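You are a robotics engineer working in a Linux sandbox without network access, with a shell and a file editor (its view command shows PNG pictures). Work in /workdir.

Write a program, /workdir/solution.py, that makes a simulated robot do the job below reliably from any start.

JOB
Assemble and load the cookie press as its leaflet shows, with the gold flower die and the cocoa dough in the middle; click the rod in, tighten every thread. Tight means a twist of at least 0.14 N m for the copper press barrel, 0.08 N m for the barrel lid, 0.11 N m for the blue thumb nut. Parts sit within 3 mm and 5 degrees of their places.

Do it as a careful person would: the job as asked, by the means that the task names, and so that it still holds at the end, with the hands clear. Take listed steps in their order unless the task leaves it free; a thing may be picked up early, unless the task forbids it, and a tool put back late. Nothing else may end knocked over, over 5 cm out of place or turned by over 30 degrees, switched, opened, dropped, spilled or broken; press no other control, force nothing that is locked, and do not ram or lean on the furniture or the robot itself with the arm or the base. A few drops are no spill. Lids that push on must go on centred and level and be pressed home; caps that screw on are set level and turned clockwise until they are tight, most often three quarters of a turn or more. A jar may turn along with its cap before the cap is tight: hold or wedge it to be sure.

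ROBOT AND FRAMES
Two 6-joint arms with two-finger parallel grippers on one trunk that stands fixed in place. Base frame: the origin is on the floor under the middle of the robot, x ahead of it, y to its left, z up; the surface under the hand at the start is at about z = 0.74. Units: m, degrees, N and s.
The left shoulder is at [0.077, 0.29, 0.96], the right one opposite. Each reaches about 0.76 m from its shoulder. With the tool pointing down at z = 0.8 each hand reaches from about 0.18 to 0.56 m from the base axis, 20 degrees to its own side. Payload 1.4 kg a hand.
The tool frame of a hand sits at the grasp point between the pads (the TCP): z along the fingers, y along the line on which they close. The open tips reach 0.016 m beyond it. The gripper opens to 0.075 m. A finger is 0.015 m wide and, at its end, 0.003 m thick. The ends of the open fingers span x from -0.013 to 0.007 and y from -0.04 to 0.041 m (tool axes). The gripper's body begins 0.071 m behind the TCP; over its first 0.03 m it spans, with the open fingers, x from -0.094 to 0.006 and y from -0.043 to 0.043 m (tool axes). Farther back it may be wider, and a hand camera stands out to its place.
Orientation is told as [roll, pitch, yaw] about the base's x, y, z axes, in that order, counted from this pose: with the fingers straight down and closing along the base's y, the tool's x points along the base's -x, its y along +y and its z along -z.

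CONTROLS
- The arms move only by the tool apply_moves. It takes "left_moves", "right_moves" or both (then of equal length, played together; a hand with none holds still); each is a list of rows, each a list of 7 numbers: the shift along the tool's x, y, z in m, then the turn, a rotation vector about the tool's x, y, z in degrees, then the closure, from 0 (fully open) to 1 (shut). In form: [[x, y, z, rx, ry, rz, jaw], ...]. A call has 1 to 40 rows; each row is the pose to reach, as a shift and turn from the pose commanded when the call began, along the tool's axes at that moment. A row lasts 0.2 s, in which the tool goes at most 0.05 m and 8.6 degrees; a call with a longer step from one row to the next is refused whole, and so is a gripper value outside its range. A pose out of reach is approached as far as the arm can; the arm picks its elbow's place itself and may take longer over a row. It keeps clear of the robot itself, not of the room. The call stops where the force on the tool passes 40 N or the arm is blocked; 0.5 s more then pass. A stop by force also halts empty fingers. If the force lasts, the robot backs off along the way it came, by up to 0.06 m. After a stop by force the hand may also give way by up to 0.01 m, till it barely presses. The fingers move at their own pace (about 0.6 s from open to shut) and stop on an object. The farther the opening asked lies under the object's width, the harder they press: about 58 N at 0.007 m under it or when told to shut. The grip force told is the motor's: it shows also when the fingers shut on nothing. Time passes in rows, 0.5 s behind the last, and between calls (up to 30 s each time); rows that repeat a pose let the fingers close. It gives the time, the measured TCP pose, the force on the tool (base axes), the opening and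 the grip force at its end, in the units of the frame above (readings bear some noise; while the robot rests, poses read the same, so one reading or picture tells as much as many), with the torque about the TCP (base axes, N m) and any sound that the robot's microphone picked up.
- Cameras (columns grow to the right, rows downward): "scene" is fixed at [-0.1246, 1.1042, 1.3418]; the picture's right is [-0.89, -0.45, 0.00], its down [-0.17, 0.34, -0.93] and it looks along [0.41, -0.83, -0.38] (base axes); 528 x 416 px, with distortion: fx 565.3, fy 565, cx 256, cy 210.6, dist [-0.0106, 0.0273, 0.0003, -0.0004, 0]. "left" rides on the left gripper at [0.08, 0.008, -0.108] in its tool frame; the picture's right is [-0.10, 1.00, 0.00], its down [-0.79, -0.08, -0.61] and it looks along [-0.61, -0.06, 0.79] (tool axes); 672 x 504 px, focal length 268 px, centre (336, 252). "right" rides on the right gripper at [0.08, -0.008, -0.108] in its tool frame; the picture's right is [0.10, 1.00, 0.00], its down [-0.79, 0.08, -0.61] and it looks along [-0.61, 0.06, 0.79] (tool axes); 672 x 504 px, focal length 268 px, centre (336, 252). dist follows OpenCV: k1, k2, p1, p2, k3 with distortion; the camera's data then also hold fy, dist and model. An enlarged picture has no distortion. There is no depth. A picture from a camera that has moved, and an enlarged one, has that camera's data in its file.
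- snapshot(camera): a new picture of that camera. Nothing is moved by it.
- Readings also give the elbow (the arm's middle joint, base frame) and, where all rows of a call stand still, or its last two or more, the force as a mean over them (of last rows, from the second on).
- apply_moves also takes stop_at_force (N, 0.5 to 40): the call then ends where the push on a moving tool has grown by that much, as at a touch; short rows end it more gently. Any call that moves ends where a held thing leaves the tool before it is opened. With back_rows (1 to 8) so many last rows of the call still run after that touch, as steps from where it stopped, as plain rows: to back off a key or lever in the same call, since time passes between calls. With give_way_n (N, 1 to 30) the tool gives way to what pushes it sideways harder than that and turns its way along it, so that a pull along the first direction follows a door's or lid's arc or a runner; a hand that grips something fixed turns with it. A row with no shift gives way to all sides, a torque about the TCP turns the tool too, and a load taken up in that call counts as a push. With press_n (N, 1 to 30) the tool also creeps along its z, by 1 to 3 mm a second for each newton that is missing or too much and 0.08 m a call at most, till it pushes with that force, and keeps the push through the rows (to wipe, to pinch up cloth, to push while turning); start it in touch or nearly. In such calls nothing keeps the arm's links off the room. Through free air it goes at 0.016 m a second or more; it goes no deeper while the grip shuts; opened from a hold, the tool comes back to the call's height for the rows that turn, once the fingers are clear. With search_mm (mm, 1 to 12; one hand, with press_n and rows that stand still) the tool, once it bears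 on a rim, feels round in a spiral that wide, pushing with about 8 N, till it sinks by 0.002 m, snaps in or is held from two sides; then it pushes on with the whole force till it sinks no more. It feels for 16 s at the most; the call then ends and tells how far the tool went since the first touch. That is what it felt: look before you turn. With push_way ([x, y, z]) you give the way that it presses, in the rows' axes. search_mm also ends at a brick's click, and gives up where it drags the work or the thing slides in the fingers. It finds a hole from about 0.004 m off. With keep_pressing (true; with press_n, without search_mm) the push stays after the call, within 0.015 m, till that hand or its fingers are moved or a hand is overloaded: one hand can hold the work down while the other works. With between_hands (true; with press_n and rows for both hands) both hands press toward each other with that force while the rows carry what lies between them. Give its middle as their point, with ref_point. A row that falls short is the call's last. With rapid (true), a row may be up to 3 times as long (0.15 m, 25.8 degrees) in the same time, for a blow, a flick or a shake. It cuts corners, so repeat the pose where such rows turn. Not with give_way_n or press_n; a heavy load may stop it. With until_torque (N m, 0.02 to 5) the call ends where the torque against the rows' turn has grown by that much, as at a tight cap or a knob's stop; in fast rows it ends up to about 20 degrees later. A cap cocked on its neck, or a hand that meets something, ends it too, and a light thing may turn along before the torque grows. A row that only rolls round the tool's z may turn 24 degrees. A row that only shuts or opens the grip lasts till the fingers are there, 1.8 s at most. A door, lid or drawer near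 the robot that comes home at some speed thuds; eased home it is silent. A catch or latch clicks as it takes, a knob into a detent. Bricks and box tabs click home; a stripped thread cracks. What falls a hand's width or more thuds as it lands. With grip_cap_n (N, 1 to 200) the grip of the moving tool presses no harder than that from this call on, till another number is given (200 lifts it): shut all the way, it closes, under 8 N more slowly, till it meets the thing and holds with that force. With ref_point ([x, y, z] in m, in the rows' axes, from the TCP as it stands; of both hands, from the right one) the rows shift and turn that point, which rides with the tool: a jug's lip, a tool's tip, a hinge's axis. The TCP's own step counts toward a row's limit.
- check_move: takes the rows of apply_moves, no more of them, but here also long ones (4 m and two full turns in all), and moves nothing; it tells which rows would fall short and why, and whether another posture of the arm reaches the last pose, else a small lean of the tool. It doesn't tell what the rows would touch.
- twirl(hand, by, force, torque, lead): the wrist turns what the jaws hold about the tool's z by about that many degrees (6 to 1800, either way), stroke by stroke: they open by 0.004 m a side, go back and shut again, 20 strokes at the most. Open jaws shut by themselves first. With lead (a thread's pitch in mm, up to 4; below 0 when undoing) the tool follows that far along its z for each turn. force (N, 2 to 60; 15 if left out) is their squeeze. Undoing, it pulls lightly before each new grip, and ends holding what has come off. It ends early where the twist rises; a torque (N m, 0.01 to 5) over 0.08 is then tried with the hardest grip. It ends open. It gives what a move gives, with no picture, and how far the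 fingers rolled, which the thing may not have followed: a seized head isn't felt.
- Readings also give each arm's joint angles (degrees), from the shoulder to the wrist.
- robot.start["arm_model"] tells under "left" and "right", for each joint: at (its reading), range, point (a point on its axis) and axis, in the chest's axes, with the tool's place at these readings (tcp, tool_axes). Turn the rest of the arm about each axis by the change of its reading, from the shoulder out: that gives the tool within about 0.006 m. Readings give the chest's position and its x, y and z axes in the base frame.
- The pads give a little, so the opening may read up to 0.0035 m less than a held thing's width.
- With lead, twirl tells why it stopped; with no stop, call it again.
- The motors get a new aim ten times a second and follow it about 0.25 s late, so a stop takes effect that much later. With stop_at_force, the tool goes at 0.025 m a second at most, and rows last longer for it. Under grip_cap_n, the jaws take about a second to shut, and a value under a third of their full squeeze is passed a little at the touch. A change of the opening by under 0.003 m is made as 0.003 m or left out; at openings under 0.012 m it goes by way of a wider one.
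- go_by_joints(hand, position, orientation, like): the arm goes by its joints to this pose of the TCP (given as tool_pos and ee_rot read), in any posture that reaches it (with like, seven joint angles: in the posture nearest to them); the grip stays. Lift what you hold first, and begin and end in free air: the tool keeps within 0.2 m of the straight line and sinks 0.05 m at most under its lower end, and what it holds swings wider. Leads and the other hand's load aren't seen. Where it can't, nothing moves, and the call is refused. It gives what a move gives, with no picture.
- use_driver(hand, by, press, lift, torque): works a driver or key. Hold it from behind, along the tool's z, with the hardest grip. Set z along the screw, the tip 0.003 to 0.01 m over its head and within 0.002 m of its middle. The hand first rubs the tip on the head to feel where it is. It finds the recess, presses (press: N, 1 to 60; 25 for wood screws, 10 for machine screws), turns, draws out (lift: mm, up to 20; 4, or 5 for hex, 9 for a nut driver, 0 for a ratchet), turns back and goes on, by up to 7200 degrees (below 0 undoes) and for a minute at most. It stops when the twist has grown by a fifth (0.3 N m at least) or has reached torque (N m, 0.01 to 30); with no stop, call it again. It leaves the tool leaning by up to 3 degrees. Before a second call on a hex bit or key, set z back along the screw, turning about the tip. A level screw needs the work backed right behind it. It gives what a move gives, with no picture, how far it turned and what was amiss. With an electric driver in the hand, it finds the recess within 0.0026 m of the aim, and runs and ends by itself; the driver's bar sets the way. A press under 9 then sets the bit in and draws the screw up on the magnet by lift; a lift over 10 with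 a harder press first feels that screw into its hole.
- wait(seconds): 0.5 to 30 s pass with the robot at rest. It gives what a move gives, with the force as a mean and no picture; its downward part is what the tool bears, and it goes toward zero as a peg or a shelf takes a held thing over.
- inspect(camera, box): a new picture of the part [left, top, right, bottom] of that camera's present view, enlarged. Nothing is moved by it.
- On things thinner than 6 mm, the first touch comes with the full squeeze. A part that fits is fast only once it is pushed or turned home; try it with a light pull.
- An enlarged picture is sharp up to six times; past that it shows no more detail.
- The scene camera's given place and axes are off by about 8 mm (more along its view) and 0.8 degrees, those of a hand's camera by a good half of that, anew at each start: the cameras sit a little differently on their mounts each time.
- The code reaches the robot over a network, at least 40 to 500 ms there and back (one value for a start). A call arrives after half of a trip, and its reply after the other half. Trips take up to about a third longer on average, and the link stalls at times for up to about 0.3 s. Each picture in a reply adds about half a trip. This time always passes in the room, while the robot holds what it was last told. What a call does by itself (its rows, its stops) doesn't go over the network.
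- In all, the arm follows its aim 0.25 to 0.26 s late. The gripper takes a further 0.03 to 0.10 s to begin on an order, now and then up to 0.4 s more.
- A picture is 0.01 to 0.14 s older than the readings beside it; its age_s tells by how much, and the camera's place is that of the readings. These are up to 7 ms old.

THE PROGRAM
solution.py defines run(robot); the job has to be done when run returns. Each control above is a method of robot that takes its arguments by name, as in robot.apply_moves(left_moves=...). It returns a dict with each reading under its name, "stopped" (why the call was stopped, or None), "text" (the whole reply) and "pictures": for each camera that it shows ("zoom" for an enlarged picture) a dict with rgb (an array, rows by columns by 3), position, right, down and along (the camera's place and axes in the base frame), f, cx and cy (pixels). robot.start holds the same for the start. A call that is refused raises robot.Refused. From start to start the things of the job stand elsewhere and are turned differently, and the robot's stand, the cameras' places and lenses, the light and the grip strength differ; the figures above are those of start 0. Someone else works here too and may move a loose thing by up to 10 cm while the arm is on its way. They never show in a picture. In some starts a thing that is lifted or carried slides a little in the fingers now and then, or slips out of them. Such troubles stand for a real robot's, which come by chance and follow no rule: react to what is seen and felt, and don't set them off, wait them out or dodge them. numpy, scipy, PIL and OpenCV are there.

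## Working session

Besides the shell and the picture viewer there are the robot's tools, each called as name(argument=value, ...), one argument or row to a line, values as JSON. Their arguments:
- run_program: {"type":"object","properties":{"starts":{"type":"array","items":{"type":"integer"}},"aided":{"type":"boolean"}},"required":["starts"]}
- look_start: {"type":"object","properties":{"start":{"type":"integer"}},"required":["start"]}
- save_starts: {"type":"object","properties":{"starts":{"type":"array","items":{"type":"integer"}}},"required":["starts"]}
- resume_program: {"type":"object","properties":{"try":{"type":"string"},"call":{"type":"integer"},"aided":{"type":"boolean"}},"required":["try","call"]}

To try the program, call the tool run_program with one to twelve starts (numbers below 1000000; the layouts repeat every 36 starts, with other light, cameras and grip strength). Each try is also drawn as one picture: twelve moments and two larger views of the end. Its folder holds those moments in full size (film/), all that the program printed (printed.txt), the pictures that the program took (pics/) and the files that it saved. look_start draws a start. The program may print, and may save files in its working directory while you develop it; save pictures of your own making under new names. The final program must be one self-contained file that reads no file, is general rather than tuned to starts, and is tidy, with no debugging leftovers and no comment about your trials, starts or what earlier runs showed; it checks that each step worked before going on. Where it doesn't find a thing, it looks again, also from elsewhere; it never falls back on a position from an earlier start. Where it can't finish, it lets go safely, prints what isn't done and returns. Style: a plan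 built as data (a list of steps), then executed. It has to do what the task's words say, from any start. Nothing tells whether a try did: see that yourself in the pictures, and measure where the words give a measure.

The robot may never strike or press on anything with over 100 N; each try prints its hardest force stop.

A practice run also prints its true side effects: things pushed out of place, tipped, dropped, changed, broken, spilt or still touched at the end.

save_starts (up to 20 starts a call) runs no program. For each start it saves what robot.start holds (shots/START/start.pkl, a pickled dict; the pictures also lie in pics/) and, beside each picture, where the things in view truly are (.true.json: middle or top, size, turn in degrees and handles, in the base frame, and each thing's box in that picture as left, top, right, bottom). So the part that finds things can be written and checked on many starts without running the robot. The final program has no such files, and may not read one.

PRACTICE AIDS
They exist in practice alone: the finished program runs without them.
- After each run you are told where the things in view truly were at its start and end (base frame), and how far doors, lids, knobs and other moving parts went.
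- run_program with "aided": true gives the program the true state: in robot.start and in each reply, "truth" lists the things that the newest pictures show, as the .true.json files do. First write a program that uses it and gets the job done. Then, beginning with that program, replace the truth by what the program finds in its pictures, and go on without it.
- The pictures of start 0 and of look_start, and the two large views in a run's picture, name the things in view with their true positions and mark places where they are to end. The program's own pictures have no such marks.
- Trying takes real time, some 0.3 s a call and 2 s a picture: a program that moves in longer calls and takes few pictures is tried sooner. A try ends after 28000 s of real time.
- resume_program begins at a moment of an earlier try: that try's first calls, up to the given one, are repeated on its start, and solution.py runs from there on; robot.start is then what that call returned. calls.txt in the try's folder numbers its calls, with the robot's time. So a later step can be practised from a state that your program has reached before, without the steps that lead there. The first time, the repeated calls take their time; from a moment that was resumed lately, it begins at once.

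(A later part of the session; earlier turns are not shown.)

```bash
cd /workdir && cat src/arm.py src/parts.py
```

```text
# --- One arm ----------------------------------------------------------------------------------------------------------

TABLE = 0.74
# The hand in its tool frame: solids that hide things from its camera, and balls (x, y, z, radius) that cover it.
FINGER = np.array([(6.5, 0, 15.7), (-4.6, 0, 15.8), (-16.9, 0, 2.2), (-34.6, 0, -24.9), (6.45, 2.5, 15.25),
                   (7.6, 6.6, -13.2), (9.3, 20, -49.7), (6.1, 1.7, 15.8), (7, 0, -50), (-50, 0, -50),
                   (-4.6, 2.5, 15.3), (-45, 18, -50)])
PALM = Block([(x, y, z) for x in (-94, 9) for y in (-50, 50) for z in (-62, -125)])
FINGER_BALLS = np.array([(5, 1.5, 14.5, 1.5), (-3, 1.5, 14.5, 1.5), (4.5, 2, 7, 2.5), (-9, 2, 7, 2), (4, 2.5, -2, 3),
                         (-17, 2, -2, 2.5), (4, 3.5, -15, 4), (-12, 3.5, -15, 4), (-27, 3, -15, 4), (1, 7, -32, 7),
                         (-22, 7, -32, 7), (-44, 5, -32, 6), (-3, 11, -52, 11), (-35, 11, -52, 11), (-62, 8, -48, 9),
                         (-92, 8, -58, 9)]) / 1000
HAND_BALLS = np.array([(x, y, -86, 15) for x in (-9, -44, -79) for y in (-28, 0, 28)]
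                      + [(-44, 0, -122, 32), (-44, 0, -160, 34), (15, 0, -118, 14), (50, 0, -122, 14),
                         (88, 0, -121, 24)]) / 1000
# For each joint: how far it trails its aim, how unevenly it starts, the least move worth making, and N m per radian.
FRICTION = np.radians([0.2, 0.8, 0.5, 0.2, 0.22, 0.22])
SCATTER = np.radians([0.06, 0.17, 0.3, 0.13, 0.05, 0.1])
SLACK = np.radians([0.12, 0, 0, 0, 0.2, 0.4])
STIFFNESS = np.array([80, 80, 80, 10, 10, 10])
FULL_GRIP = 200
ROW = 0.048, 8.4  # The longest shift and turn of a row.
FLICK = 0.14


class Trouble(Exception):
    """A step did not go as it should."""


class Lost(Trouble):
    """A thing is not where it should be."""

    def __init__(self, thing, where):
        super().__init__(f"the {thing.name} is not {where}")
        self.thing = thing


class Arm:
    """One arm with its camera. Joint angles q and poses are true ones: the readings plus the offsets found."""

    def __init__(self, robot, side):
        start = robot.start
        self.robot, self.side = robot, side
        self.sign = 1 if side == "left" else -1
        chest = pose(start["chest position"], np.array(start["chest axes"]).T)
        self.chain = self.told = Chain(start["arm_model"][side], chest)
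        self.base = self.chain.points[0] * [1, 1, 0]
        self.offsets, self.errors, self.heard = np.zeros(6), np.zeros(14), ""
        self.note(start)
        along, right = unit([-0.6095, -0.06 * self.sign, 0.7905]), unit([-0.098 * self.sign, 0.9952, 0])
        self.told_mount = camera_pose({"position": [0.0798, 0.008 * self.sign, -0.1077], "right": right,
                                       "down": np.cross(along, right), "along": along})
        self.mount = self.seen_mount = self.told_mount
        self.aim, self.adrift = self.reading, False
        self.friction, self.sag, self.way = FRICTION.copy(), np.zeros(6), np.zeros(6)
        self.doubt = np.array([np.diag([0.004, 0.25 * friction]) ** 2 for friction in FRICTION])
        self.jaw, self.held, self.strained, self.anchored = 0.0, None, False, False
        self.fingers = [Block(FINGER * [1, s, 1]) for s in (-1, 1)]

    def note(self, reply):
        """Take over this arm's readings from a reply."""
        told = {key[len(self.side) + 1:]: value for key, value in reply.items() if key.startswith(self.side + "_")}
        self.reading = self.told.solve(pose(told["tool_pos"], hand_axes(*told["ee_rot"][::-1])))[0]
        self.width, self.squeeze = told["width"], told["grasp_force"]
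        self.force, self.torque = np.array(told.get("mean force", told["ft_force"])), np.array(told["torque"])
        short = self.side + " hand out of reach" in reply["text"]
        self.stopped = reply["stopped"] or ("out of reach" if short else None)
        self.heard += " ".join(line for line in reply["text"].splitlines() if "heard" in line)

    @property
    def q(self):
        return self.reading + self.offsets

    @property
    def tool(self):
        return self.chain.forward(self.q)

    def hand_solids(self):
        tool = self.tool
        fingers = [(finger, tool @ pose([0, s * self.width / 2, 0])) for finger, s in zip(self.fingers, (-1, 1))]
        return fingers + [(PALM, tool)]

    def balls(self, q, width=None):
        """Centres [..., n, 3] and radii of balls that cover the hand, wrist and arm."""
        links = self.chain.links(q)
        tool = links[..., 5, :, :] @ self.chain.tool
        half = np.array([0, (max(self.width, 0.0751 * (1 - self.jaw)) if width is None else width) / 2, 0, 0])
        hand = np.vstack([FINGER_BALLS + half, (FINGER_BALLS + half) * [1, -1, 1, 1], HAND_BALLS])
        centres = [carried(tool, hand[:, :3])]
        p = self.chain.points
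        on_links = [(1, p[1:2] + np.outer([0.5, 0.75, 1], p[2] - p[1])),
                    (2, p[2:3] + np.outer([0.25, 0.5, 0.75, 1], p[3] - p[2])),
                    (3, np.array([p[4] + 0.02 * unit(p[4] - self.chain.wrist)]))]
        centres += [carried(links[..., link, :, :], points) for link, points in on_links]
        return np.concatenate(centres, -2), np.r_[hand[:, 3], np.full(8, 0.042)]

    def send(self, aims, **options):
        """Play commanded joint angles as rows."""
        aims, longer = np.clip(aims, self.told.low, self.told.high), 3 if options.get("rapid") else 1
        for _ in range(3):
            tools = self.chain.forward(np.vstack([self.aim, aims]))
            counts = [int(max(np.divide(gap(a, b), ROW)) / longer) + 1 for a, b in zip(tools, tools[1:])]
            starts = np.vstack([self.aim, aims])
            aims = np.vstack([np.linspace(a, b, n + 1)[1:] for a, b, n in zip(starts, aims, counts)])
        for part in np.split(aims, range(40, len(aims), 40)):
            steps = inv(self.chain.forward(self.aim)) @ self.chain.forward(part)
            rows = np.c_[steps[:, :3, 3], np.degrees(rotvec(steps[:, :3, :3])), np.full(len(part), self.jaw)]
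            self.note(self.robot.apply_moves(**{self.side + "_moves": rows.tolist()}, **options))
            self.aim = part[-1]
            if self.stopped:
                self.lose_aim()
                break

    def lose_aim(self):
        """After a stop, the pose that the robot counts its rows from is no longer known exactly."""
        self.aim, self.adrift, self.way = self.reading + self.sag, True, np.zeros(6)
        self.doubt[:, 0, 0] += 1e-4

    def regain_aim(self):
        """Make the commanded pose known again, by commanding the present one outright."""
        if self.adrift:
            T = self.told.forward(self.reading)
            position, orientation = T[:3, 3].tolist(), rpy(T[:3, :3]).tolist()
            self.note(self.robot.go_by_joints(hand=self.side, position=position, orientation=orientation))
            self.aim, self.adrift, self.sag, self.way = self.told.solve(T)[0], False, np.zeros(6), np.zeros(6)

    def follow(self, path, speed, steady=False, learn=True, push=0.0, **options):
        """Move along joint angles at a speed in m a row.

        Each joint is led by its sag and friction, and by what it takes to push down with push N."""
        path = np.vstack([self.q, path])
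        tools = self.chain.forward(path)
        shift = np.linalg.norm(np.diff(tools[:, :3, 3], axis=0), axis=1)
        turn = np.linalg.norm(rotvec(np.swapaxes(tools[:-1, :3, :3], 1, 2) @ tools[1:, :3, :3]), axis=1)
        turn = np.maximum(turn, np.abs(np.diff(path, axis=0)).max(1))
        turn_speed = min(0.4 if options.get("rapid") else 0.14 if steady else 0.1, 5 * speed)
        rows = np.r_[0, np.cumsum(np.maximum(shift / speed, turn / turn_speed) + 1e-9)]
        count = int(rows[-1] * (1 if steady else 1.5)) + (1 if steady else 2)
        share = np.arange(count + 1) / count
        share = share if steady else share ** 2 * (3 - 2 * share)
        goals = np.stack([np.interp(share * rows[-1], rows, joint) for joint in path.T], 1)
        aims, mark, way = [], goals[0], np.zeros(6)
        for goal in goals[1:]:
            moves = np.abs(goal - mark) > 5e-4
            way, mark = np.where(moves, np.sign(goal - mark), way), np.where(moves, goal, mark)
            lead = self.sag + self.friction * way + (self.bearing(goal, push) if push else 0)
            aims.append(goal - self.offsets + lead)
        before, self.way, self.strained = self.reading, way, True
        self.send(np.array(aims), **options)
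        self.doubt[:, 0, 0] += 1e-4 * shift.sum() + 1e-7
        if learn and not (self.stopped or options or push):
            surprise = np.clip(self.aim - self.reading - self.sag - self.friction * way, -0.02, 0.02)
            gone, sent = np.abs(self.reading - before), np.abs(mark - goals[0]) > 5e-4
            surprise = np.where(gone < 5e-4, np.abs(goals[-1] - goals[0]).clip(0, 0.003) * way, surprise)
            # A joint that creeps although it was to stay shows that its sag has changed.
            crept = ~sent & (gone > 0.0025)
            self.doubt[:, 0, 0] += crept * gone ** 2
            self.learn(surprise, sent | crept, 0.002 + 0.06 * speed)

    def learn(self, surprise, moved, noise):
        """A Kalman step for each joint's sag and friction, from how far it ended off its expected place."""
        effect = np.stack([moved, self.way * moved], 1)
        spread = np.einsum("jab,jb->ja", self.doubt, effect)
        gain = spread / (np.sum(spread * effect, 1) + noise ** 2)[:, None]
        self.doubt -= gain[:, :, None] * spread[:, None]
        self.sag = np.clip(self.sag + gain[:, 0] * surprise, -0.04, 0.04)
        self.friction = np.clip(self.friction + gain[:, 1] * surprise, 0.3 * FRICTION, 2.5 * FRICTION)

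    def line(self, goal, start=None):
        """Joint angles along the straight way to a pose."""
        start = self.tool if start is None else start
        shift, turn = gap(start, goal)
        count = int(max(shift / 0.004, turn / 2)) + 1
        path, room = self.chain.solve(np.array([between(start, goal, (k + 1) / count) for k in range(count)]))
        if room[-1] < -0.02:
            raise Trouble(f"the {self.side} arm cannot reach there")
        return path

    def slide(self, goal, within=None, point=(0, 0, 0), speed=0.008, rise=0.45):
        """Go straight to a pose.

        With within, correct until a point of the tool is that near; its height counts by the share rise."""

        def miss(q):
            tool = self.chain.forward(q)
            shift, turn = apply(goal, point) - apply(tool, point), rotvec(goal[:3, :3] @ tool[:3, :3].T)
            return np.r_[shift * [1, 1, rise], 0.04 * turn]

        if gap(self.tool, goal)[0] > 0.004 or gap(self.tool, goal)[1] > 1.5:
            self.follow(self.line(goal), speed)
            self.expect_free()
        for attempt in range(8 if within else 0):
            if np.linalg.norm(miss(self.q)) < within * (1 + attempt / 6):
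                break
            if attempt > 1 and np.linalg.norm(miss(self.q)) > 0.012:
                raise Trouble(f"the {self.side} hand does not get to its place")
            self.nudge(miss)

    def nudge(self, miss):
        """Correct a small miss, a function of the joint angles, with the joints that do it with the least scatter."""
        now = miss(self.q)
        J = np.array([(now - miss(self.q + 1e-4 * joint)) / 1e-4 for joint in np.eye(6)]).T
        choices = []
        for used in np.array(list(np.ndindex((2,) * 6))[1:]):
            step = np.linalg.lstsq(J * used, now, rcond=1e-6)[0] * used
            choices.append((np.sum((J @ step - now) ** 2) + np.sum((J * SCATTER * used) ** 2), step))
        self.follow([self.q + min(choices, key=lambda choice: choice[0])[1]], 0.01, steady=True)
        self.expect_free()

    def bearing(self, q, force):
        """How far each joint has to be aimed beyond its place for the tool to push down with a force."""
        heights = self.chain.forward(np.vstack([q, q + 1e-4 * np.eye(6)]))[:, 2, 3]
        return -force * (heights[1:] - heights[0]) / 1e-4 / STIFFNESS

    def flick(self, bottom):
        """Aim steadily down to a pose and snatch the aim back, so that the hand turns round some 0.02 m short of it."""
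        aims = np.array([shifted(bottom, share * FLICK * UP) for share in (1, 0.75, 0.5, 0.25, 0, 1)])
        path = np.clip(self.chain.solve(aims)[0], self.chain.low + 0.015, self.chain.high - 0.015)
        self.send(path - self.offsets, rapid=True)

    def expect_free(self):
        if self.stopped:
            raise Trouble(f"the {self.side} arm was stopped: {self.stopped}")

    def rest(self):
        """Take a fresh reading."""
        self.note(self.robot.wait(seconds=0.5))
        return self

    def relax(self):
        """Aim each joint at where it is, so that it rests in the middle of its friction."""
        if self.strained:
            self.follow([self.q], 0.01, steady=True)
            self.strained = False

    def spans(self, width, within):
        """Whether the opening is that of fingers whose pads press on something so wide."""
        return abs(self.width + 0.0015 - width) < within

    def open_on_the_way(self, opening):
        self.jaw = float(np.clip(1 - opening / 0.0751, 0, 1))

    def set_jaw(self, opening, force=None):
        """Open to a width, or shut (opening 0) with a force."""
        self.relax()
        self.jaw = float(np.clip(1 - opening / 0.0751, 0, 1))
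        self.doubt[:, 0, 0] += 1e-5
        self.send(np.array([self.aim] * 2), **({} if force is None else {"grip_cap_n": force}))

    def step_jaw(self, opening):
        self.jaw = 1 - opening / 0.0751
        self.send(np.array([self.aim]))

    def gauge(self, opening):
        """Go to about that opening and tell it more finely than it reads.

        The jaws move by whole millimetres, so how they round a half shows on which side of the reading they are."""
        self.set_jaw(opening + 0.0045, FULL_GRIP)
        asked = self.width - 0.0045
        self.step_jaw(asked)
        return asked + math.copysign(0.00039, self.width - asked)

    def pinch(self, width):
        """Hold something brittle with a few newtons: close to its width, and a little more if that is hardly felt.

        The jaws squeeze hard if their step ends short of what was asked, so a little less than the step is asked."""
        aim = width + 0.0001
        for _ in range(2):
            opening = self.gauge(width + 0.005)
            aim = opening - math.floor((opening - aim + 0.001) * 1000) / 1000
            self.step_jaw(aim + 0.00027)
            if self.squeeze + self.rest().squeeze > 1.8:
                return
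            aim -= 0.0005

    def picture(self, points=None):
        """A new picture, enlarged round the points if any are given; T is the camera's pose."""
        box = None
        if points is not None:
            seen = apply(inv(self.tool @ self.mount), points)
            pixels = 267.6 * seen[:, :2] / np.maximum(seen[:, 2:], 0.02) + [336, 252]
            low, high = np.clip(pixels.min(0), 0, [672, 504]), np.clip(pixels.max(0), 0, [672, 504])
            size = np.array([4, 3]) * int(np.clip(np.max((high - low) / [4, 3]) + 1, 28, 168))
            corner = np.clip((low + high - size) / 2, 0, [672, 504] - size).astype(int)
            box = [*corner.tolist(), *(corner + size).tolist()] if size[0] < 600 else None
        if box:
            data = self.robot.inspect(camera=self.side, box=box)["pictures"]["zoom"]
        else:
            data = self.robot.snapshot(camera=self.side)["pictures"][self.side]
        return self.adopt(data)

    def adopt(self, data):
        """A Picture of the camera's data, with its true pose and the hand that shows in it."""
        self.reading = self.told.solve(camera_pose(data) @ inv(self.told_mount))[0]
        picture = Picture(data)
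        picture.arm, picture.reading = self, self.reading
        self.place(picture)
        picture.hand = [(shape, inv(picture.T) @ T) for shape, T in self.hand_solids()]
        return picture

    def place(self, picture):
        picture.T, picture.maps = self.chain.forward(picture.reading + self.offsets) @ self.mount, {}

    def corrected(self, errors):
        """Joint offsets, kinematics and camera mount for errors of the joints (6), stand (5) and camera aim (3)."""
        foot = pose(self.told.points[0])
        stand = foot @ pose(errors[6:9], rot([*errors[9:11], 0])) @ inv(foot)
        chain = self.told.moved(stand)
        chain.low, chain.high = chain.low + errors[:6], chain.high + errors[:6]
        return errors[:6], chain, pose(axes=rot(errors[11:])) @ self.seen_mount

    def find_mount(self, picture):
        """Place the camera on the hand by the edges of the open fingers."""
        body = []
        for s in (-1, 1):
            v = FINGER * [1, s, 1] + [0, s * self.width * 500, 0]
            edges = (0, 1), (1, 2), (2, 3), (4, 5), (5, 6)
            lines = [(0.9 * v[a] + 0.1 * v[b], 0.1 * v[a] + 0.9 * v[b]) for a, b in edges]
            body.append((Lines(v, lines + [(v[7] - [0, 0.4, 0], v[7] + [0, 0.4, 0])]), np.eye(4)))
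        guess = inv(self.told_mount)
        fit = locate(picture, body, guess, pose(axes=guess[:3, :3]), [0.005] * 3 + [0.008] * 3)
        if fit is None or fit.support < 0.5:
            return False
        self.mount = self.seen_mount = inv(fit.T)
        return True


def camera_pose(data):
    u, _, v = np.linalg.svd(np.array([data["right"], data["down"], data["along"]]).T)
    return pose(data["position"], u @ v)


# --- How each part is handled -----------------------------------------------------------------------------------------

SPINS = np.arange(0, 360, 15)
TURNS = spun(np.eye(4), SPINS)
LEANS = -10, 0, 10, 20, 27, 34, 40, 45, 50


def top_grasps(tip, leans):
    """Tool poses in an upright part's frame, with the lowest corner of the fingers at the height tip."""
    grasps = []
    for lean in leans:
        axes = hand_axes(0, -lean)
        pad = np.array([0.001 + 0.003 * math.sin(math.radians(lean)), 0, 0.012])
        grasps.append(pose([*-(axes @ pad)[:2], tip - (FINGER[:4] @ axes[2]).min() / 1000], axes))
    return np.array(grasps)


def wall_grasps(leans, ahead):
    """Tool poses across the barrel's wall, as high as collar and palm allow, with its axis ahead of the TCP."""
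    pad = spatial.ConvexHull(FINGER[:, [0, 2]] / 1000).equations
    collar = np.array([(x, 0, 0.099) for x in np.linspace(-0.011, 0.011, 5)])
    grasps = []
    for lean in leans:
        for flip in (0, math.pi):
            axes = hand_axes(0, -lean) @ rot(flip * UP)
            for height in (0.072, 0.064, 0.056, 0.048):
                grasp = pose(height * UP - ahead * axes[:, 2], axes)
                beside = (apply(inv(grasp), collar)[:, [0, 2]] @ pad[:, :2].T + pad[:, 2]).max(1).min()
                if beside > 0.004 and apply(inv(grasp), BARREL.corners)[:, 2].min() > -0.06:
                    grasps.append(grasp)
                    break
    return np.array(grasps)


class Part:
    """How a part is handled. Lengths are given in mm, and heights are those of its bottom in the press.

    width, tip, force: where and how hard the fingers hold it (no force: it is brittle).
    lean: how far the hand may lean at the press.
    view: from how far ahead, aside and above the hand looks at the press.
    entry, release, rest: where the part is lined up, between which heights it is let go, and where it comes to lie.
    rise: how far it is lifted to be clear of its place."""

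    def __init__(self, shapes, width, tip, force, lean=0, view=(0, 0, 0), entry=0, release=(0, 0), rest=0, rise=30,
                 grasps=None):
        self.shapes, self.force = shapes, force
        self.width, self.tip, self.entry, self.rest, self.rise = np.array([width, tip, entry, rest, rise]) / 1000
        self.view, self.release = np.array(view) / 1000, np.array(release) / 1000
        self.opening = min(self.width + 0.016, 0.075)
        self.grasps = top_grasps(self.tip, LEANS) if grasps is None else grasps
        self.fit = np.degrees(np.arccos(-self.grasps[:, 2, 2])) < lean + 0.5
        self.turns, self.dislike = np.array([TURNS] * len(self.grasps)), np.zeros((len(self.grasps), 1))


class Dough(Part):
    """A brittle part. Off its side it is taken with the hand leaning far over; if need be, by its other end."""

    def __init__(self):
        super().__init__([DOUGH], 39, 16, None, 34, (0, 50, 0), 141, (124, 131),
                         grasps=top_grasps(0.016, (-44, -39) + LEANS + (54,)))
        over = pose(0.0294 * UP, rot([math.pi, 0, 0]))
        self.turns = np.concatenate([self.turns, over @ self.turns], 1)
        self.dislike = np.repeat([0, 20], len(TURNS))


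class Tube(Part):
    """A part that is taken across its wall; with the ends of the fingers only where the hand cannot get nearer."""

    def __init__(self, *arguments):
        full, shallow = wall_grasps(range(30, 141, 10), 0.001), wall_grasps((70, 90, 110), 0.009)
        super().__init__(*arguments, np.vstack([full, shallow]))
        self.dislike[len(full):] = 5


class Bar(Part):
    """A part that is not round. It can be taken by an end too, and swings into line as the fingers close on it."""

    def __init__(self, *arguments):
        super().__init__(*arguments)
        pivots = [np.eye(4)] * len(self.grasps) + [pose([-0.028, 0, 0])] * 4
        self.grasps = np.array(pivots) @ np.vstack([self.grasps, self.grasps[-4:]])
        self.fit = np.r_[self.fit, [False] * 4]
        angles = np.arange(-45, 46, 15)
        ends = spun(np.eye(4), (0, 180))
        self.turns = np.array([[end @ turn @ inv(at) for end in ends for turn in spun(at, angles)] for at in pivots])
        self.dislike = np.tile(np.abs(angles), 2) / 10


class Thread:
    """A thread: pitch and seat of its part (mm), turns, and the grasp, grip, push and twist that tighten it."""

    def __init__(self, pitch, seat, turns, tip, lean, force, push, twist):
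        self.pitch, self.seat, self.turns = pitch / 1000, seat / 1000, turns
        self.force, self.push, self.twist = force, push, twist
        self.grasp = top_grasps(tip / 1000, [lean])[0]


PARTS = {
    "foot": Part([FOOT], 57, 19, 30),
    "die": Part([DIE], 47, 2.5, 20, 20, (0, 60, 0), 36.5, (30.5, 35), 17),
    "barrel": Tube([BARREL], 48, 103.5, FULL_GRIP, 62, (0, 75, 12), 36.5, (25, 34.5), 30, 50),
    "honey": Dough(),
    "cocoa": Dough(),
    "piston": Part([PISTON], 18, 15, 25, 20, (0, 50, 0), 141, (120, 130), 108.2),
    "rod": Part([SHAFT, SQUARE, STUD], 10, 45, FULL_GRIP, 50, (0, 15, 30), 138, (123, 128.5), 121, 50),
    "lid": Part([LID], 56.4, 7, 30, 27, (40, 0, 0), 204, (126, 135), 131),
    "handle": Bar([HANDLE], 20, 4, 30, 27, (0, 28, 0), 216.5, (194, 198.5), 191),
    "nut": Part([NUT], 25.4, 5, 25, 27, (28, 0, 0), 216.5, (206, 212), 209.7),
}
THREADS = {
    "barrel": Thread(3, 23.8, 2, 103.5, 0, 40, 12, 0.25),
    "lid": Thread(3, 124.5, 2, 5, -10, 40, 12, 0.2),
    "nut": Thread(1, 203.5, 6, 5, 0, 35, 0, 0.25),
}
LOOSE = "barrel", "piston", "lid", "handle", "nut"
STANDS = {"plate": [PLATE], "rod holder": [ROD_HOLDER], "die holder": [DIE_HOLDER], "other die": [DIE],
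          "shelf": [SHELF]}
SHAPES = {**STANDS, **{name: part.shapes for name, part in PARTS.items()}}
# What may overlap what, seen from above, and how high above the table it then stands.
BEDS = {"honey": {"plate": 0.0037}, "cocoa": {"plate": 0.0037}, "die": {"die holder": 0.02},
        "die holder": {"die": 0, "other die": 0}, "plate": {"honey": 0, "cocoa": 0}, "rod holder": {"rod": 0}}
WHOLE_PRESS = [Turned([(0, 0), (40, 0), (29, 16), (29, 147), (0, 147)], [], []),
               Turned([(0, 0), (12, 0), (12, 215), (0, 215)], [], [])]
```

```bash
cd /workdir && cat src/planner.py && sed -n 1,140p src/world.py
```

```text
# --- Choosing arms, grasps and places ---------------------------------------------------------------------------------

# Tool poses, counted from the foot, in which a hand holds the rod from the side.
HOLDS = np.array([pose(0.158 * UP, hand_axes(yaw, -lean)) @ pose([0, 0, -0.008])
                  for yaw in range(0, 360, 10) for lean in (86, 92)])
HOLD_WAY = 0.06


def azimuth(way):
    return math.degrees(math.atan2(way[1], way[0]))


class Move:
    """One way to carry a part: the arm, the part's pose as it is taken, the grasp, and the pose it is brought to."""

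    def __init__(self, cost, arm=None, start=None, grasp=None, end=None):
        self.cost, self.arm, self.start, self.grasp, self.end = cost, arm, start, grasp, end


class Planner:
    """Chooses arms, grasps and places."""

    def __init__(self, world):
        self.world = world
        self.site = None

    def awkwardness(self, arm, tools, rise, width, ignore=()):
        """A cost for each tool pose; infinite where it, or the pose that much above it, is out of the question."""
        flat = tools.reshape(-1, 4, 4)
        both = np.stack([flat, flat + pose(rise * UP) - np.eye(4)])
        q, room = arm.chain.solve(both)
        room = room.min(0)
        sight = np.linspace(PAD, arm.mount[:3, 3], 8)[1:5]
        cost = np.full(len(flat), np.inf)
        fit = np.flatnonzero((room > 0.05) & (flat[:, 2, 2] < 0.1))
        if len(fit):
            clear = self.world.clearance(arm, q[:, fit], width, ignore=ignore, alone=True).min(0)
            lean = np.degrees(np.arccos(-flat[fit, 2, 2].clip(-1, 1)))
            camera = (both[1, fit] @ arm.mount)[:, 0, 3]
            farther = both[1, fit]
            farther[:, :2, 3] += 0.01 * unit(farther[:, :2, 3] - arm.base[:2])
            points = carried(flat[fit], sight)
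            blind = np.any([other.distance(points).min(1) < 0.003 for other in self.world.standing(ignore)], 0)
            tight = 0.02 / np.maximum(clear, 0.001) + 0.15 / room[fit] + 6 * (arm.chain.solve(farther)[1] < 0.03)
            bent = (lean / 20) ** 2 + 0.3 * q[0, fit, 5] ** 2 + 0.7 * (q[0, fit, 4] - math.pi / 2) ** 2
            cost[fit] = np.where(clear > 0.003, tight + bent + 100 * np.maximum(0.18 - camera, 0) + 3 * blind, np.inf)
        for goal in self.world.shunned:
            cost += 8 * (np.linalg.norm((both - goal)[..., :3, :] * [1, 1, 1, 20], axis=(-1, -2)).min(0) < 0.7)
        return cost.reshape(tools.shape[:-2])

    def handling(self, arm, thing, T):
        """For each of the part's grasps: the cost of holding it at T, and the best turn of T about its own axis."""
        part = PARTS[thing.name]
        poses = T @ part.turns
        ignore = [thing] + (self.world.pressed if self.world.on_press(thing.middle(T)) else [])
        cost = self.awkwardness(arm, poses @ part.grasps[:, None], part.rise, opening_for(thing), ignore) + part.dislike
        return cost.min(1), poses[np.arange(len(poses)), cost.argmin(1)]

    def fitting(self, arm, thing, ends):
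        """For each of the part's grasps: the cost of putting it into the press, and the best pose at its entry."""
        part = PARTS[thing.name]
        rise = max(self.world.top() - ends[0, 2, 3], 0) + 0.012
        cost = self.awkwardness(arm, ends @ part.grasps[:, None], rise, part.opening, [thing] + self.world.pressed)
        cost[~part.fit] = np.inf
        return cost.min(1), ends[cost.argmin(1)]

    def best_move(self, thing, starts, ends):
        """The cheapest pairing of what handling or fitting gave for each arm."""
        moves = [Move(here[k] + there[k], arm, start[k], grasp, end[k])
                 for arm, (here, start), (there, end) in zip(self.world.arms, starts, ends)
                 for k, grasp in enumerate(PARTS[thing.name].grasps)]
        return min(moves, key=lambda move: move.cost)

    def each_arm(self, method, *arguments):
        return [method(arm, *arguments) for arm in self.world.arms]

    def free_spots(self, thing, obstacles, margin, edge, spacing):
        """Points of the table that keep a margin from the obstacles, and a distance from its edge."""
        points = GRID[::spacing, ::spacing].reshape(-1, 2)
        points = np.c_[points, np.full(len(points), TABLE + 0.003)]
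        room = np.min([other.distance(points) for other in obstacles if other is not thing], 0)
        return points[(self.world.inside(points) > edge) & (room > margin)] - 0.003 * UP

    def lies(self, thing, worker):
        """Poses on free spots of the table, handy for the working arm, in which a part can be left."""
        half = {"barrel": 0.03, "handle": 0.03}.get(thing.name, thing.body[0][0].radius)
        spots = self.free_spots(thing, self.world.standing(), half + 0.018, half + 0.033, 6)
        spots = spots[np.linalg.norm(spots - self.site, axis=1) > 0.09 + half]
        far = [np.linalg.norm(spots - arm.base, axis=1) for arm in (worker, self.world.other(worker))]
        order, chosen = np.argsort(np.abs(far[0] - 0.4) + np.maximum(far[1] - 0.48, 0) * 0.5), []
        for spot in spots[order]:
            if len(chosen) < 14 and all(np.linalg.norm(spot - other) > 0.035 for other in chosen):
                chosen.append(spot)
        if thing.name not in ("barrel", "handle"):
            return [pose(spot) for spot in chosen]
        flat = LOOKS[thing.name].lies[0]
        yaws = np.arange(-90, 91, 30)
        found = [T @ flat for spot in chosen for T in spun(pose(spot), azimuth(worker.base - spot) + yaws)]
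        others = self.world.standing([thing])
        return [T for T in found if min(other.distance(thing.corners(T)).min() for other in others) > 0.012
                and self.world.inside(thing.corners(T)).min() > 0.025]

    def detour(self, thing, worker, ends):
        """The best move to a free spot from which the part can be brought to the ends; its cost counts both legs."""
        starts, best = self.each_arm(self.handling, thing, thing.T), Move(np.inf)
        for lie in self.lies(thing, worker):
            there = self.each_arm(self.handling, thing, lie)
            move = self.best_move(thing, starts, there)
            move.cost = 3.5 + 0.3 * move.cost + self.best_move(thing, there, ends).cost
            best = min(best, move, key=lambda move: move.cost)
        return best

    def way_off(self, thing, worker):
        """The best move to any free spot."""
        grasps = PARTS[thing.name].grasps
        return self.detour(thing, worker, [(np.zeros(len(grasps)), grasps)] * 2)

    def free_way(self, arm, thing, length):
        """The level shift of that length that leaves most room to a hand, and to a thing that may come along."""
        ways = length * np.array([heading(angle) for angle in range(0, 360, 30)])
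        ignore = [thing, arm.held] + (self.world.pressed if thing in self.world.pressed else [])
        corners = thing.corners() + ways[:, None]
        room = np.min([other.distance(corners) for other in self.world.standing(ignore)], 0)
        room = np.minimum(room, self.world.inside(corners)).min(1)
        costs = self.awkwardness(arm, np.array([shifted(arm.tool, way) for way in ways]), 0, arm.width, ignore)
        return ways[np.argmin(np.minimum(costs, 100) + 0.1 / np.maximum(room, 0.001))]

    def sweep(self, arm, thing, point, other=None, margin=0.002):
        """The widest range of yaws, clockwise, through which a hand can turn a part at a point.

        other gives the joint angles of the other arm if it is near."""
        yaws = azimuth(point - arm.base) + np.arange(140, -141, -5)
        q, room = arm.chain.solve(spun(pose(point), yaws) @ THREADS[thing.name].grasp)
        width = PARTS[thing.name].opening
        ignore = [thing] + [near for near in self.world.standing()
                            if np.linalg.norm((near.middle() - point)[:2]) < 0.03]
        good = (room > 0.03 + 6 * margin) & (self.world.clearance(arm, q, width, ignore=ignore, alone=True) > 0.012)
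        if other is not None:
            good &= self.world.apart(arm, q, width, other) > 0.012
        runs, count = ndimage.label(good)
        return yaws[runs == np.argmax(np.bincount(runs[good]))][1:-1] if count else yaws[:0]

    def hold(self, worker, point, handles, margin=0.002):
        """For each yaw of the handle: the cost and the pose of the other hand's best hold of the rod.

        The fingers pass under the handle only from its side."""
        holder, nut = self.world.other(worker), self.world.named("nut")
        tools, costs = pose(point) @ HOLDS, np.full(len(HOLDS), np.inf)
        q, room = holder.chain.solve(np.stack([tools @ pose([0, 0, -back]) for back in (0, 0.02, HOLD_WAY)]))
        gone = [thing for thing in self.world.things if thing.name in PARTS]
        for k in np.flatnonzero(room.min(0) > 0.03 + 3 * margin):
            clear = self.world.clearance(holder, q[:, k], PARTS["rod"].opening, ignore=gone, alone=True).min()
            strokes = self.sweep(worker, nut, point + PARTS["nut"].rest * UP, q[0, k], margin) if clear > margin else []
            if len(strokes) > 8 + 500 * margin:
                bent = 0.7 * (q[0, k, 4] - math.pi / 2) ** 2
                costs[k] = 80 / len(strokes) + 0.15 / room[:, k].min() + 0.01 / clear + bent
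        askew = np.abs(wrap(np.subtract.outer(handles, [azimuth(tool[:3, 2]) for tool in tools]) + 90, 180))
        costs = np.where(askew < 30, costs + (askew / 18) ** 2, np.inf)
        return costs.min(1), tools[costs.argmin(1)]

    def worst_hold(self, worker, site):
        """The cost of holding the rod at a site, however its square comes to be turned; more where room is scant."""
        for margin, penalty in ((0.01, 0), (0.004, 6)):
            cost = self.hold(worker, site, np.arange(0, 180, 10), margin)[0].reshape(2, -1).min(0).max()
            if np.isfinite(cost):
                break
        return cost + penalty

    def reach(self, thing, worker, parts, site=None):
        """The cost of taking a part when its turn comes: with those before it gone, and the press at the site.

        The rod cannot be put down on the way, so the same hand has to get it into the press."""
        world, now = self.world, self.world.things
        world.things = [other for other in now if other.name != "foot" and other not in parts[:parts.index(thing)]]
        if site is not None:
            world.things.append(Thing("press", pose(site), [FOOT] if thing.name in ("die", "barrel") else WHOLE_PRESS))
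        costs = []
        for arm in world.arms:
            cost = self.handling(arm, thing, thing.T)[0]
            if thing.name == "rod" and site is not None:
                ends = pose(site + PARTS["rod"].entry * UP) @ TURNS @ PARTS["rod"].grasps[:, None]
                fitting = self.awkwardness(arm, ends, 0.02, 0.02, world.things[-1:]).min(1)
                cost = cost + fitting - 4 * (arm is not worker)
            costs.append(cost.min() + 4 * (arm is not worker))
        world.things = now
        return min(*costs, np.inf if thing.name == "rod" and site is not None else 60)

    def choose_site(self):
        """Where the press is built, by which arm, and the parts that have to be cleared away from there first."""
        world = self.world
        foot = world.named("foot")
        parts = [thing for name in list(PARTS)[1:] for thing in world.things if thing.name == name]
        loose = [thing for thing in parts if thing.name in LOOSE]
        spots = self.free_spots(foot, [thing for thing in world.things if thing not in loose], 0.052, 0.052, 4)
        crowd = sum(np.clip((0.1 - thing.distance(spots + 0.005 * UP)) / 0.03, 0, 1.5) for thing in loose)
        ranked = []
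        for worker in world.arms:
            far = [np.linalg.norm((spots - arm.base)[:, :2], axis=1) for arm in (worker, world.other(worker))]
            cost = (((far[0] - 0.3) / 0.035) ** 2 + (np.maximum(0.54 - far[1], 0) / 0.03) ** 2
                    + (np.maximum(far[1] - 0.68, 0) / 0.03) ** 2)
            cost += np.maximum(0.3 - spots[:, 0], 0) / 0.03 + np.maximum(0.08 - world.inside(spots), 0) / 0.02
            ranked += [(own + more, own, worker, spot) for own, more, spot in zip(cost, crowd, spots) if own < 12]
        workers = {entry[2] for entry in ranked}
        unhindered = {(thing, arm): self.reach(thing, arm, parts) for thing in parts for arm in workers}
        best, tried = (np.inf,), []
        for _, cost, worker, spot in sorted(ranked, key=first):
            if len(tried) >= 14 and np.isfinite(best[0]) or any(np.linalg.norm(spot - other) < 0.02 for other in tried):
                continue
            tried.append(spot)
            cost += self.worst_hold(worker, spot)
            setting = spun(pose(spot), SPINS) @ PARTS["foot"].grasps[1]
            cost += 0.3 * self.awkwardness(worker, setting, 0.03, 0.073, loose + [foot]).min()
            in_the_way = []
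            for thing in parts if np.isfinite(cost) else []:
                reach = self.reach(thing, worker, parts, spot)
                hindered = reach > unhindered[thing, worker] + 5 or thing.distance(spot + 0.005 * UP) < 0.062
                if thing in loose and hindered:
                    in_the_way.append(thing)
                cost += 0.4 * (unhindered[thing, worker] + 6 if thing in in_the_way else reach)
            best = min(best, (cost, spot, worker, in_the_way), key=first)
        if not np.isfinite(best[0]):
            raise Trouble("there is no room to build the press")
        self.site = best[1]
        return best[2:]


def opening_for(thing):
    return 0.06 if thing.name == "handle" else PARTS[thing.name].opening


# --- The table and what stands on it ----------------------------------------------------------------------------------

# Changes of the joint angles that raise the hand.
LIFTS = np.radians([(0, -8, 0, 4, 0, 0), (0, -8, -8, 12, 0, 0), (0, -18, 0, 6, 0, 0), (0, -18, -14, 20, 0, 0),
                    (0, -30, 0, 5, 0, 0), (0, -30, -20, 20, 0, 0), (0, -45, -10, 10, 0, 0)])


class Thing:
    """Something on the table: a list of (shape, pose) pairs and the pose T of the whole."""

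    def __init__(self, name, T=None, shapes=None):
        self.name, self.T = name, T
        self.body = [(shape, np.eye(4)) for shape in shapes or SHAPES[name]]
        self.grip, self.screwed = None, 0.0

    def solids(self, T=None):
        T = self.T if T is None else T
        return [(shape, T @ at) for shape, at in self.body]

    def corners(self, T=None):
        return np.vstack([apply(at, shape.corners) for shape, at in self.solids(T)])

    def middle(self, T=None):
        corners = self.corners(T)
        return (corners.min(0) + corners.max(0)) / 2

    def distance(self, points):
        return np.min([shape.distance(apply(inv(at), points)) for shape, at in self.solids()], 0)


class World:
    """What the robot knows of the table, and moves that keep clear of it."""

    def __init__(self, robot):
        self.robot = robot
        self.left, self.right = self.arms = [Arm(robot, "left"), Arm(robot, "right")]
        self.things, self.pressed, self.shunned = [], [], []
        self.shelf = Thing("shelf", np.eye(4))
        self.table = None

    def named(self, name):
        return next(thing for thing in self.things if thing.name == name)

    def heard(self, sound):
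        return any(sound in arm.heard for arm in self.arms)

    def on_press(self, point, within=0.03):
        return bool(self.pressed) and np.linalg.norm((point - self.pressed[0].T[:3, 3])[:2]) < within

    def top(self):
        """How high the press reaches."""
        return max(thing.corners()[:, 2].max() for thing in self.pressed)

    def move(self, thing, T):
        """Note a thing's new pose; the foot takes along what is built on it."""
        for rider in self.pressed[1:] if thing.name == "foot" else []:
            rider.T = T @ inv(thing.T) @ rider.T
        thing.T = T

    def press(self):
        """The foot and all that is built on it, as one thing."""
        whole = Thing("press", self.pressed[0].T, [FOOT])
        whole.body = [(shape, inv(whole.T) @ T) for thing in self.pressed for shape, T in thing.solids()]
        return whole

    def inside(self, points):
        """How far the points lie within the table's outline."""
        return -(points[..., :2] @ self.table[:, :2].T + self.table[:, 2]).max(-1)

    def ground(self, thing, point):
        """The height above the table at which a thing would stand at a point."""
        for bed in self.standing():
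            if bed.name in BEDS.get(thing.name, ()) and bed.distance(np.r_[point[:2], TABLE + 0.002]) < 0:
                return BEDS[thing.name][bed.name]
        return 0.0

    def other(self, arm):
        return self.right if arm is self.left else self.left

    def standing(self, ignore=()):
        return [thing for thing in self.things if thing.T is not None and thing.grip is None and thing not in ignore]

    def loose_round(self, thing, within):
        """The parts that lie loose on the table within a distance of a thing, the nearest first."""
        others = [other for other in self.standing([thing] + self.pressed) if other.name in LOOSE]
        gaps = [(other.distance(thing.corners()).min(), other) for other in others]
        return [other for distance, other in sorted(gaps, key=first) if distance < within]

    def clearance(self, arm, q, width=None, ignore=(), alone=False):
        """Least distance of the arm from all else for each posture in q; alone omits its load and the other arm."""
        centres, radii = arm.balls(q, width)
        guard = np.r_[radii[:-9] + 0.02, radii[-9] + 0.002]
        over_table = (centres[..., 2] - radii - TABLE + 0.006).min(-1)
        room = np.minimum(over_table, (self.shelf.distance(centres[..., :-8, :]) - guard).min(-1))
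        if not alone:
            room = np.minimum(room, self.apart(arm, q, width, self.other(arm).q) - 0.005)
        if arm.held and not alone:
            tool = arm.chain.forward(q)
            corners = carried(tool, arm.held.corners(arm.held.grip))
            room = np.minimum(room, corners[..., 2].min(-1) - TABLE + 0.01)
            centres, radii = np.concatenate([centres, corners], -2), np.r_[radii, np.zeros(corners.shape[-2])]
        for thing in self.standing(ignore):
            corners = thing.corners()
            near = np.all((centres > corners.min(0) - 0.08) & (centres < corners.max(0) + 0.08), -1)
            if near.any():
                distance = np.full(near.shape, 0.08)
                distance[near] = thing.distance(centres[near])
                room = np.minimum(room, (distance - radii).min(-1))
        return room

    def apart(self, arm, q, width, others):
        """Least distance of the arm from the other one, whose joint angles are given."""
        (mine, radii), (theirs, sizes) = arm.balls(q, width), self.other(arm).balls(others)
        distance = np.linalg.norm(mine[..., radii > 0.003, None, :] - theirs[sizes > 0.003], axis=-1)
        return (distance - radii[radii > 0.003, None] - sizes[sizes > 0.003]).min((-1, -2))

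    def ways_up(self, arm, q):
        """Joint paths that lift the hand from a posture, the lowest first: straight up, or by raising the arm."""
        ways = [np.array([q, np.clip(q + lift, arm.chain.low + 0.03, arm.chain.high - 0.03)]) for lift in LIFTS]
        straight = np.array([shifted(arm.chain.forward(q), height * UP) for height in np.arange(1, 9) * 0.03])
        path, room = arm.chain.solve(straight)
        ways += [np.vstack([q, path[:count]]) for count in (2, 4, 6, 8) if room[:count].min() > 0.03]
        return [q[None]] + sorted(ways, key=lambda way: arm.chain.forward(way[-1])[2, 3])

    def ways_round(self, arm, q):
        """Joint paths that lift the hand from a posture after the sidestep that leaves it the most room to rise."""
        steps = [length * heading(angle) + rise * UP
                 for length in (0.03, 0.06, 0.1) for rise in (0, 0.03) for angle in range(0, 360, 30)]
        up = np.outer(np.arange(1, 9) * 0.025, UP)
        shifts = np.array([np.vstack([np.outer(np.arange(1, 7) / 6, step), step + up]) for step in steps])
        tool = arm.chain.forward(q)
        paths, room = arm.chain.solve(np.array([[shifted(tool, shift) for shift in way] for way in shifts]))
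        clear = np.where(room > 0.03, self.clearance(arm, paths), [-1] * 6 + [0.015] * 8).clip(max=0.03)
        step = np.vstack([q, paths[np.argmax(clear.min(1) + clear.mean(1)), :6]])
        return [np.vstack([step[:-1], way]) for way in self.ways_up(arm, step[-1])]

    def route(self, arm, ups, downs):
        """The first clear joint path from a way up to a way down, else the least tight one, and the room it lacks."""
```

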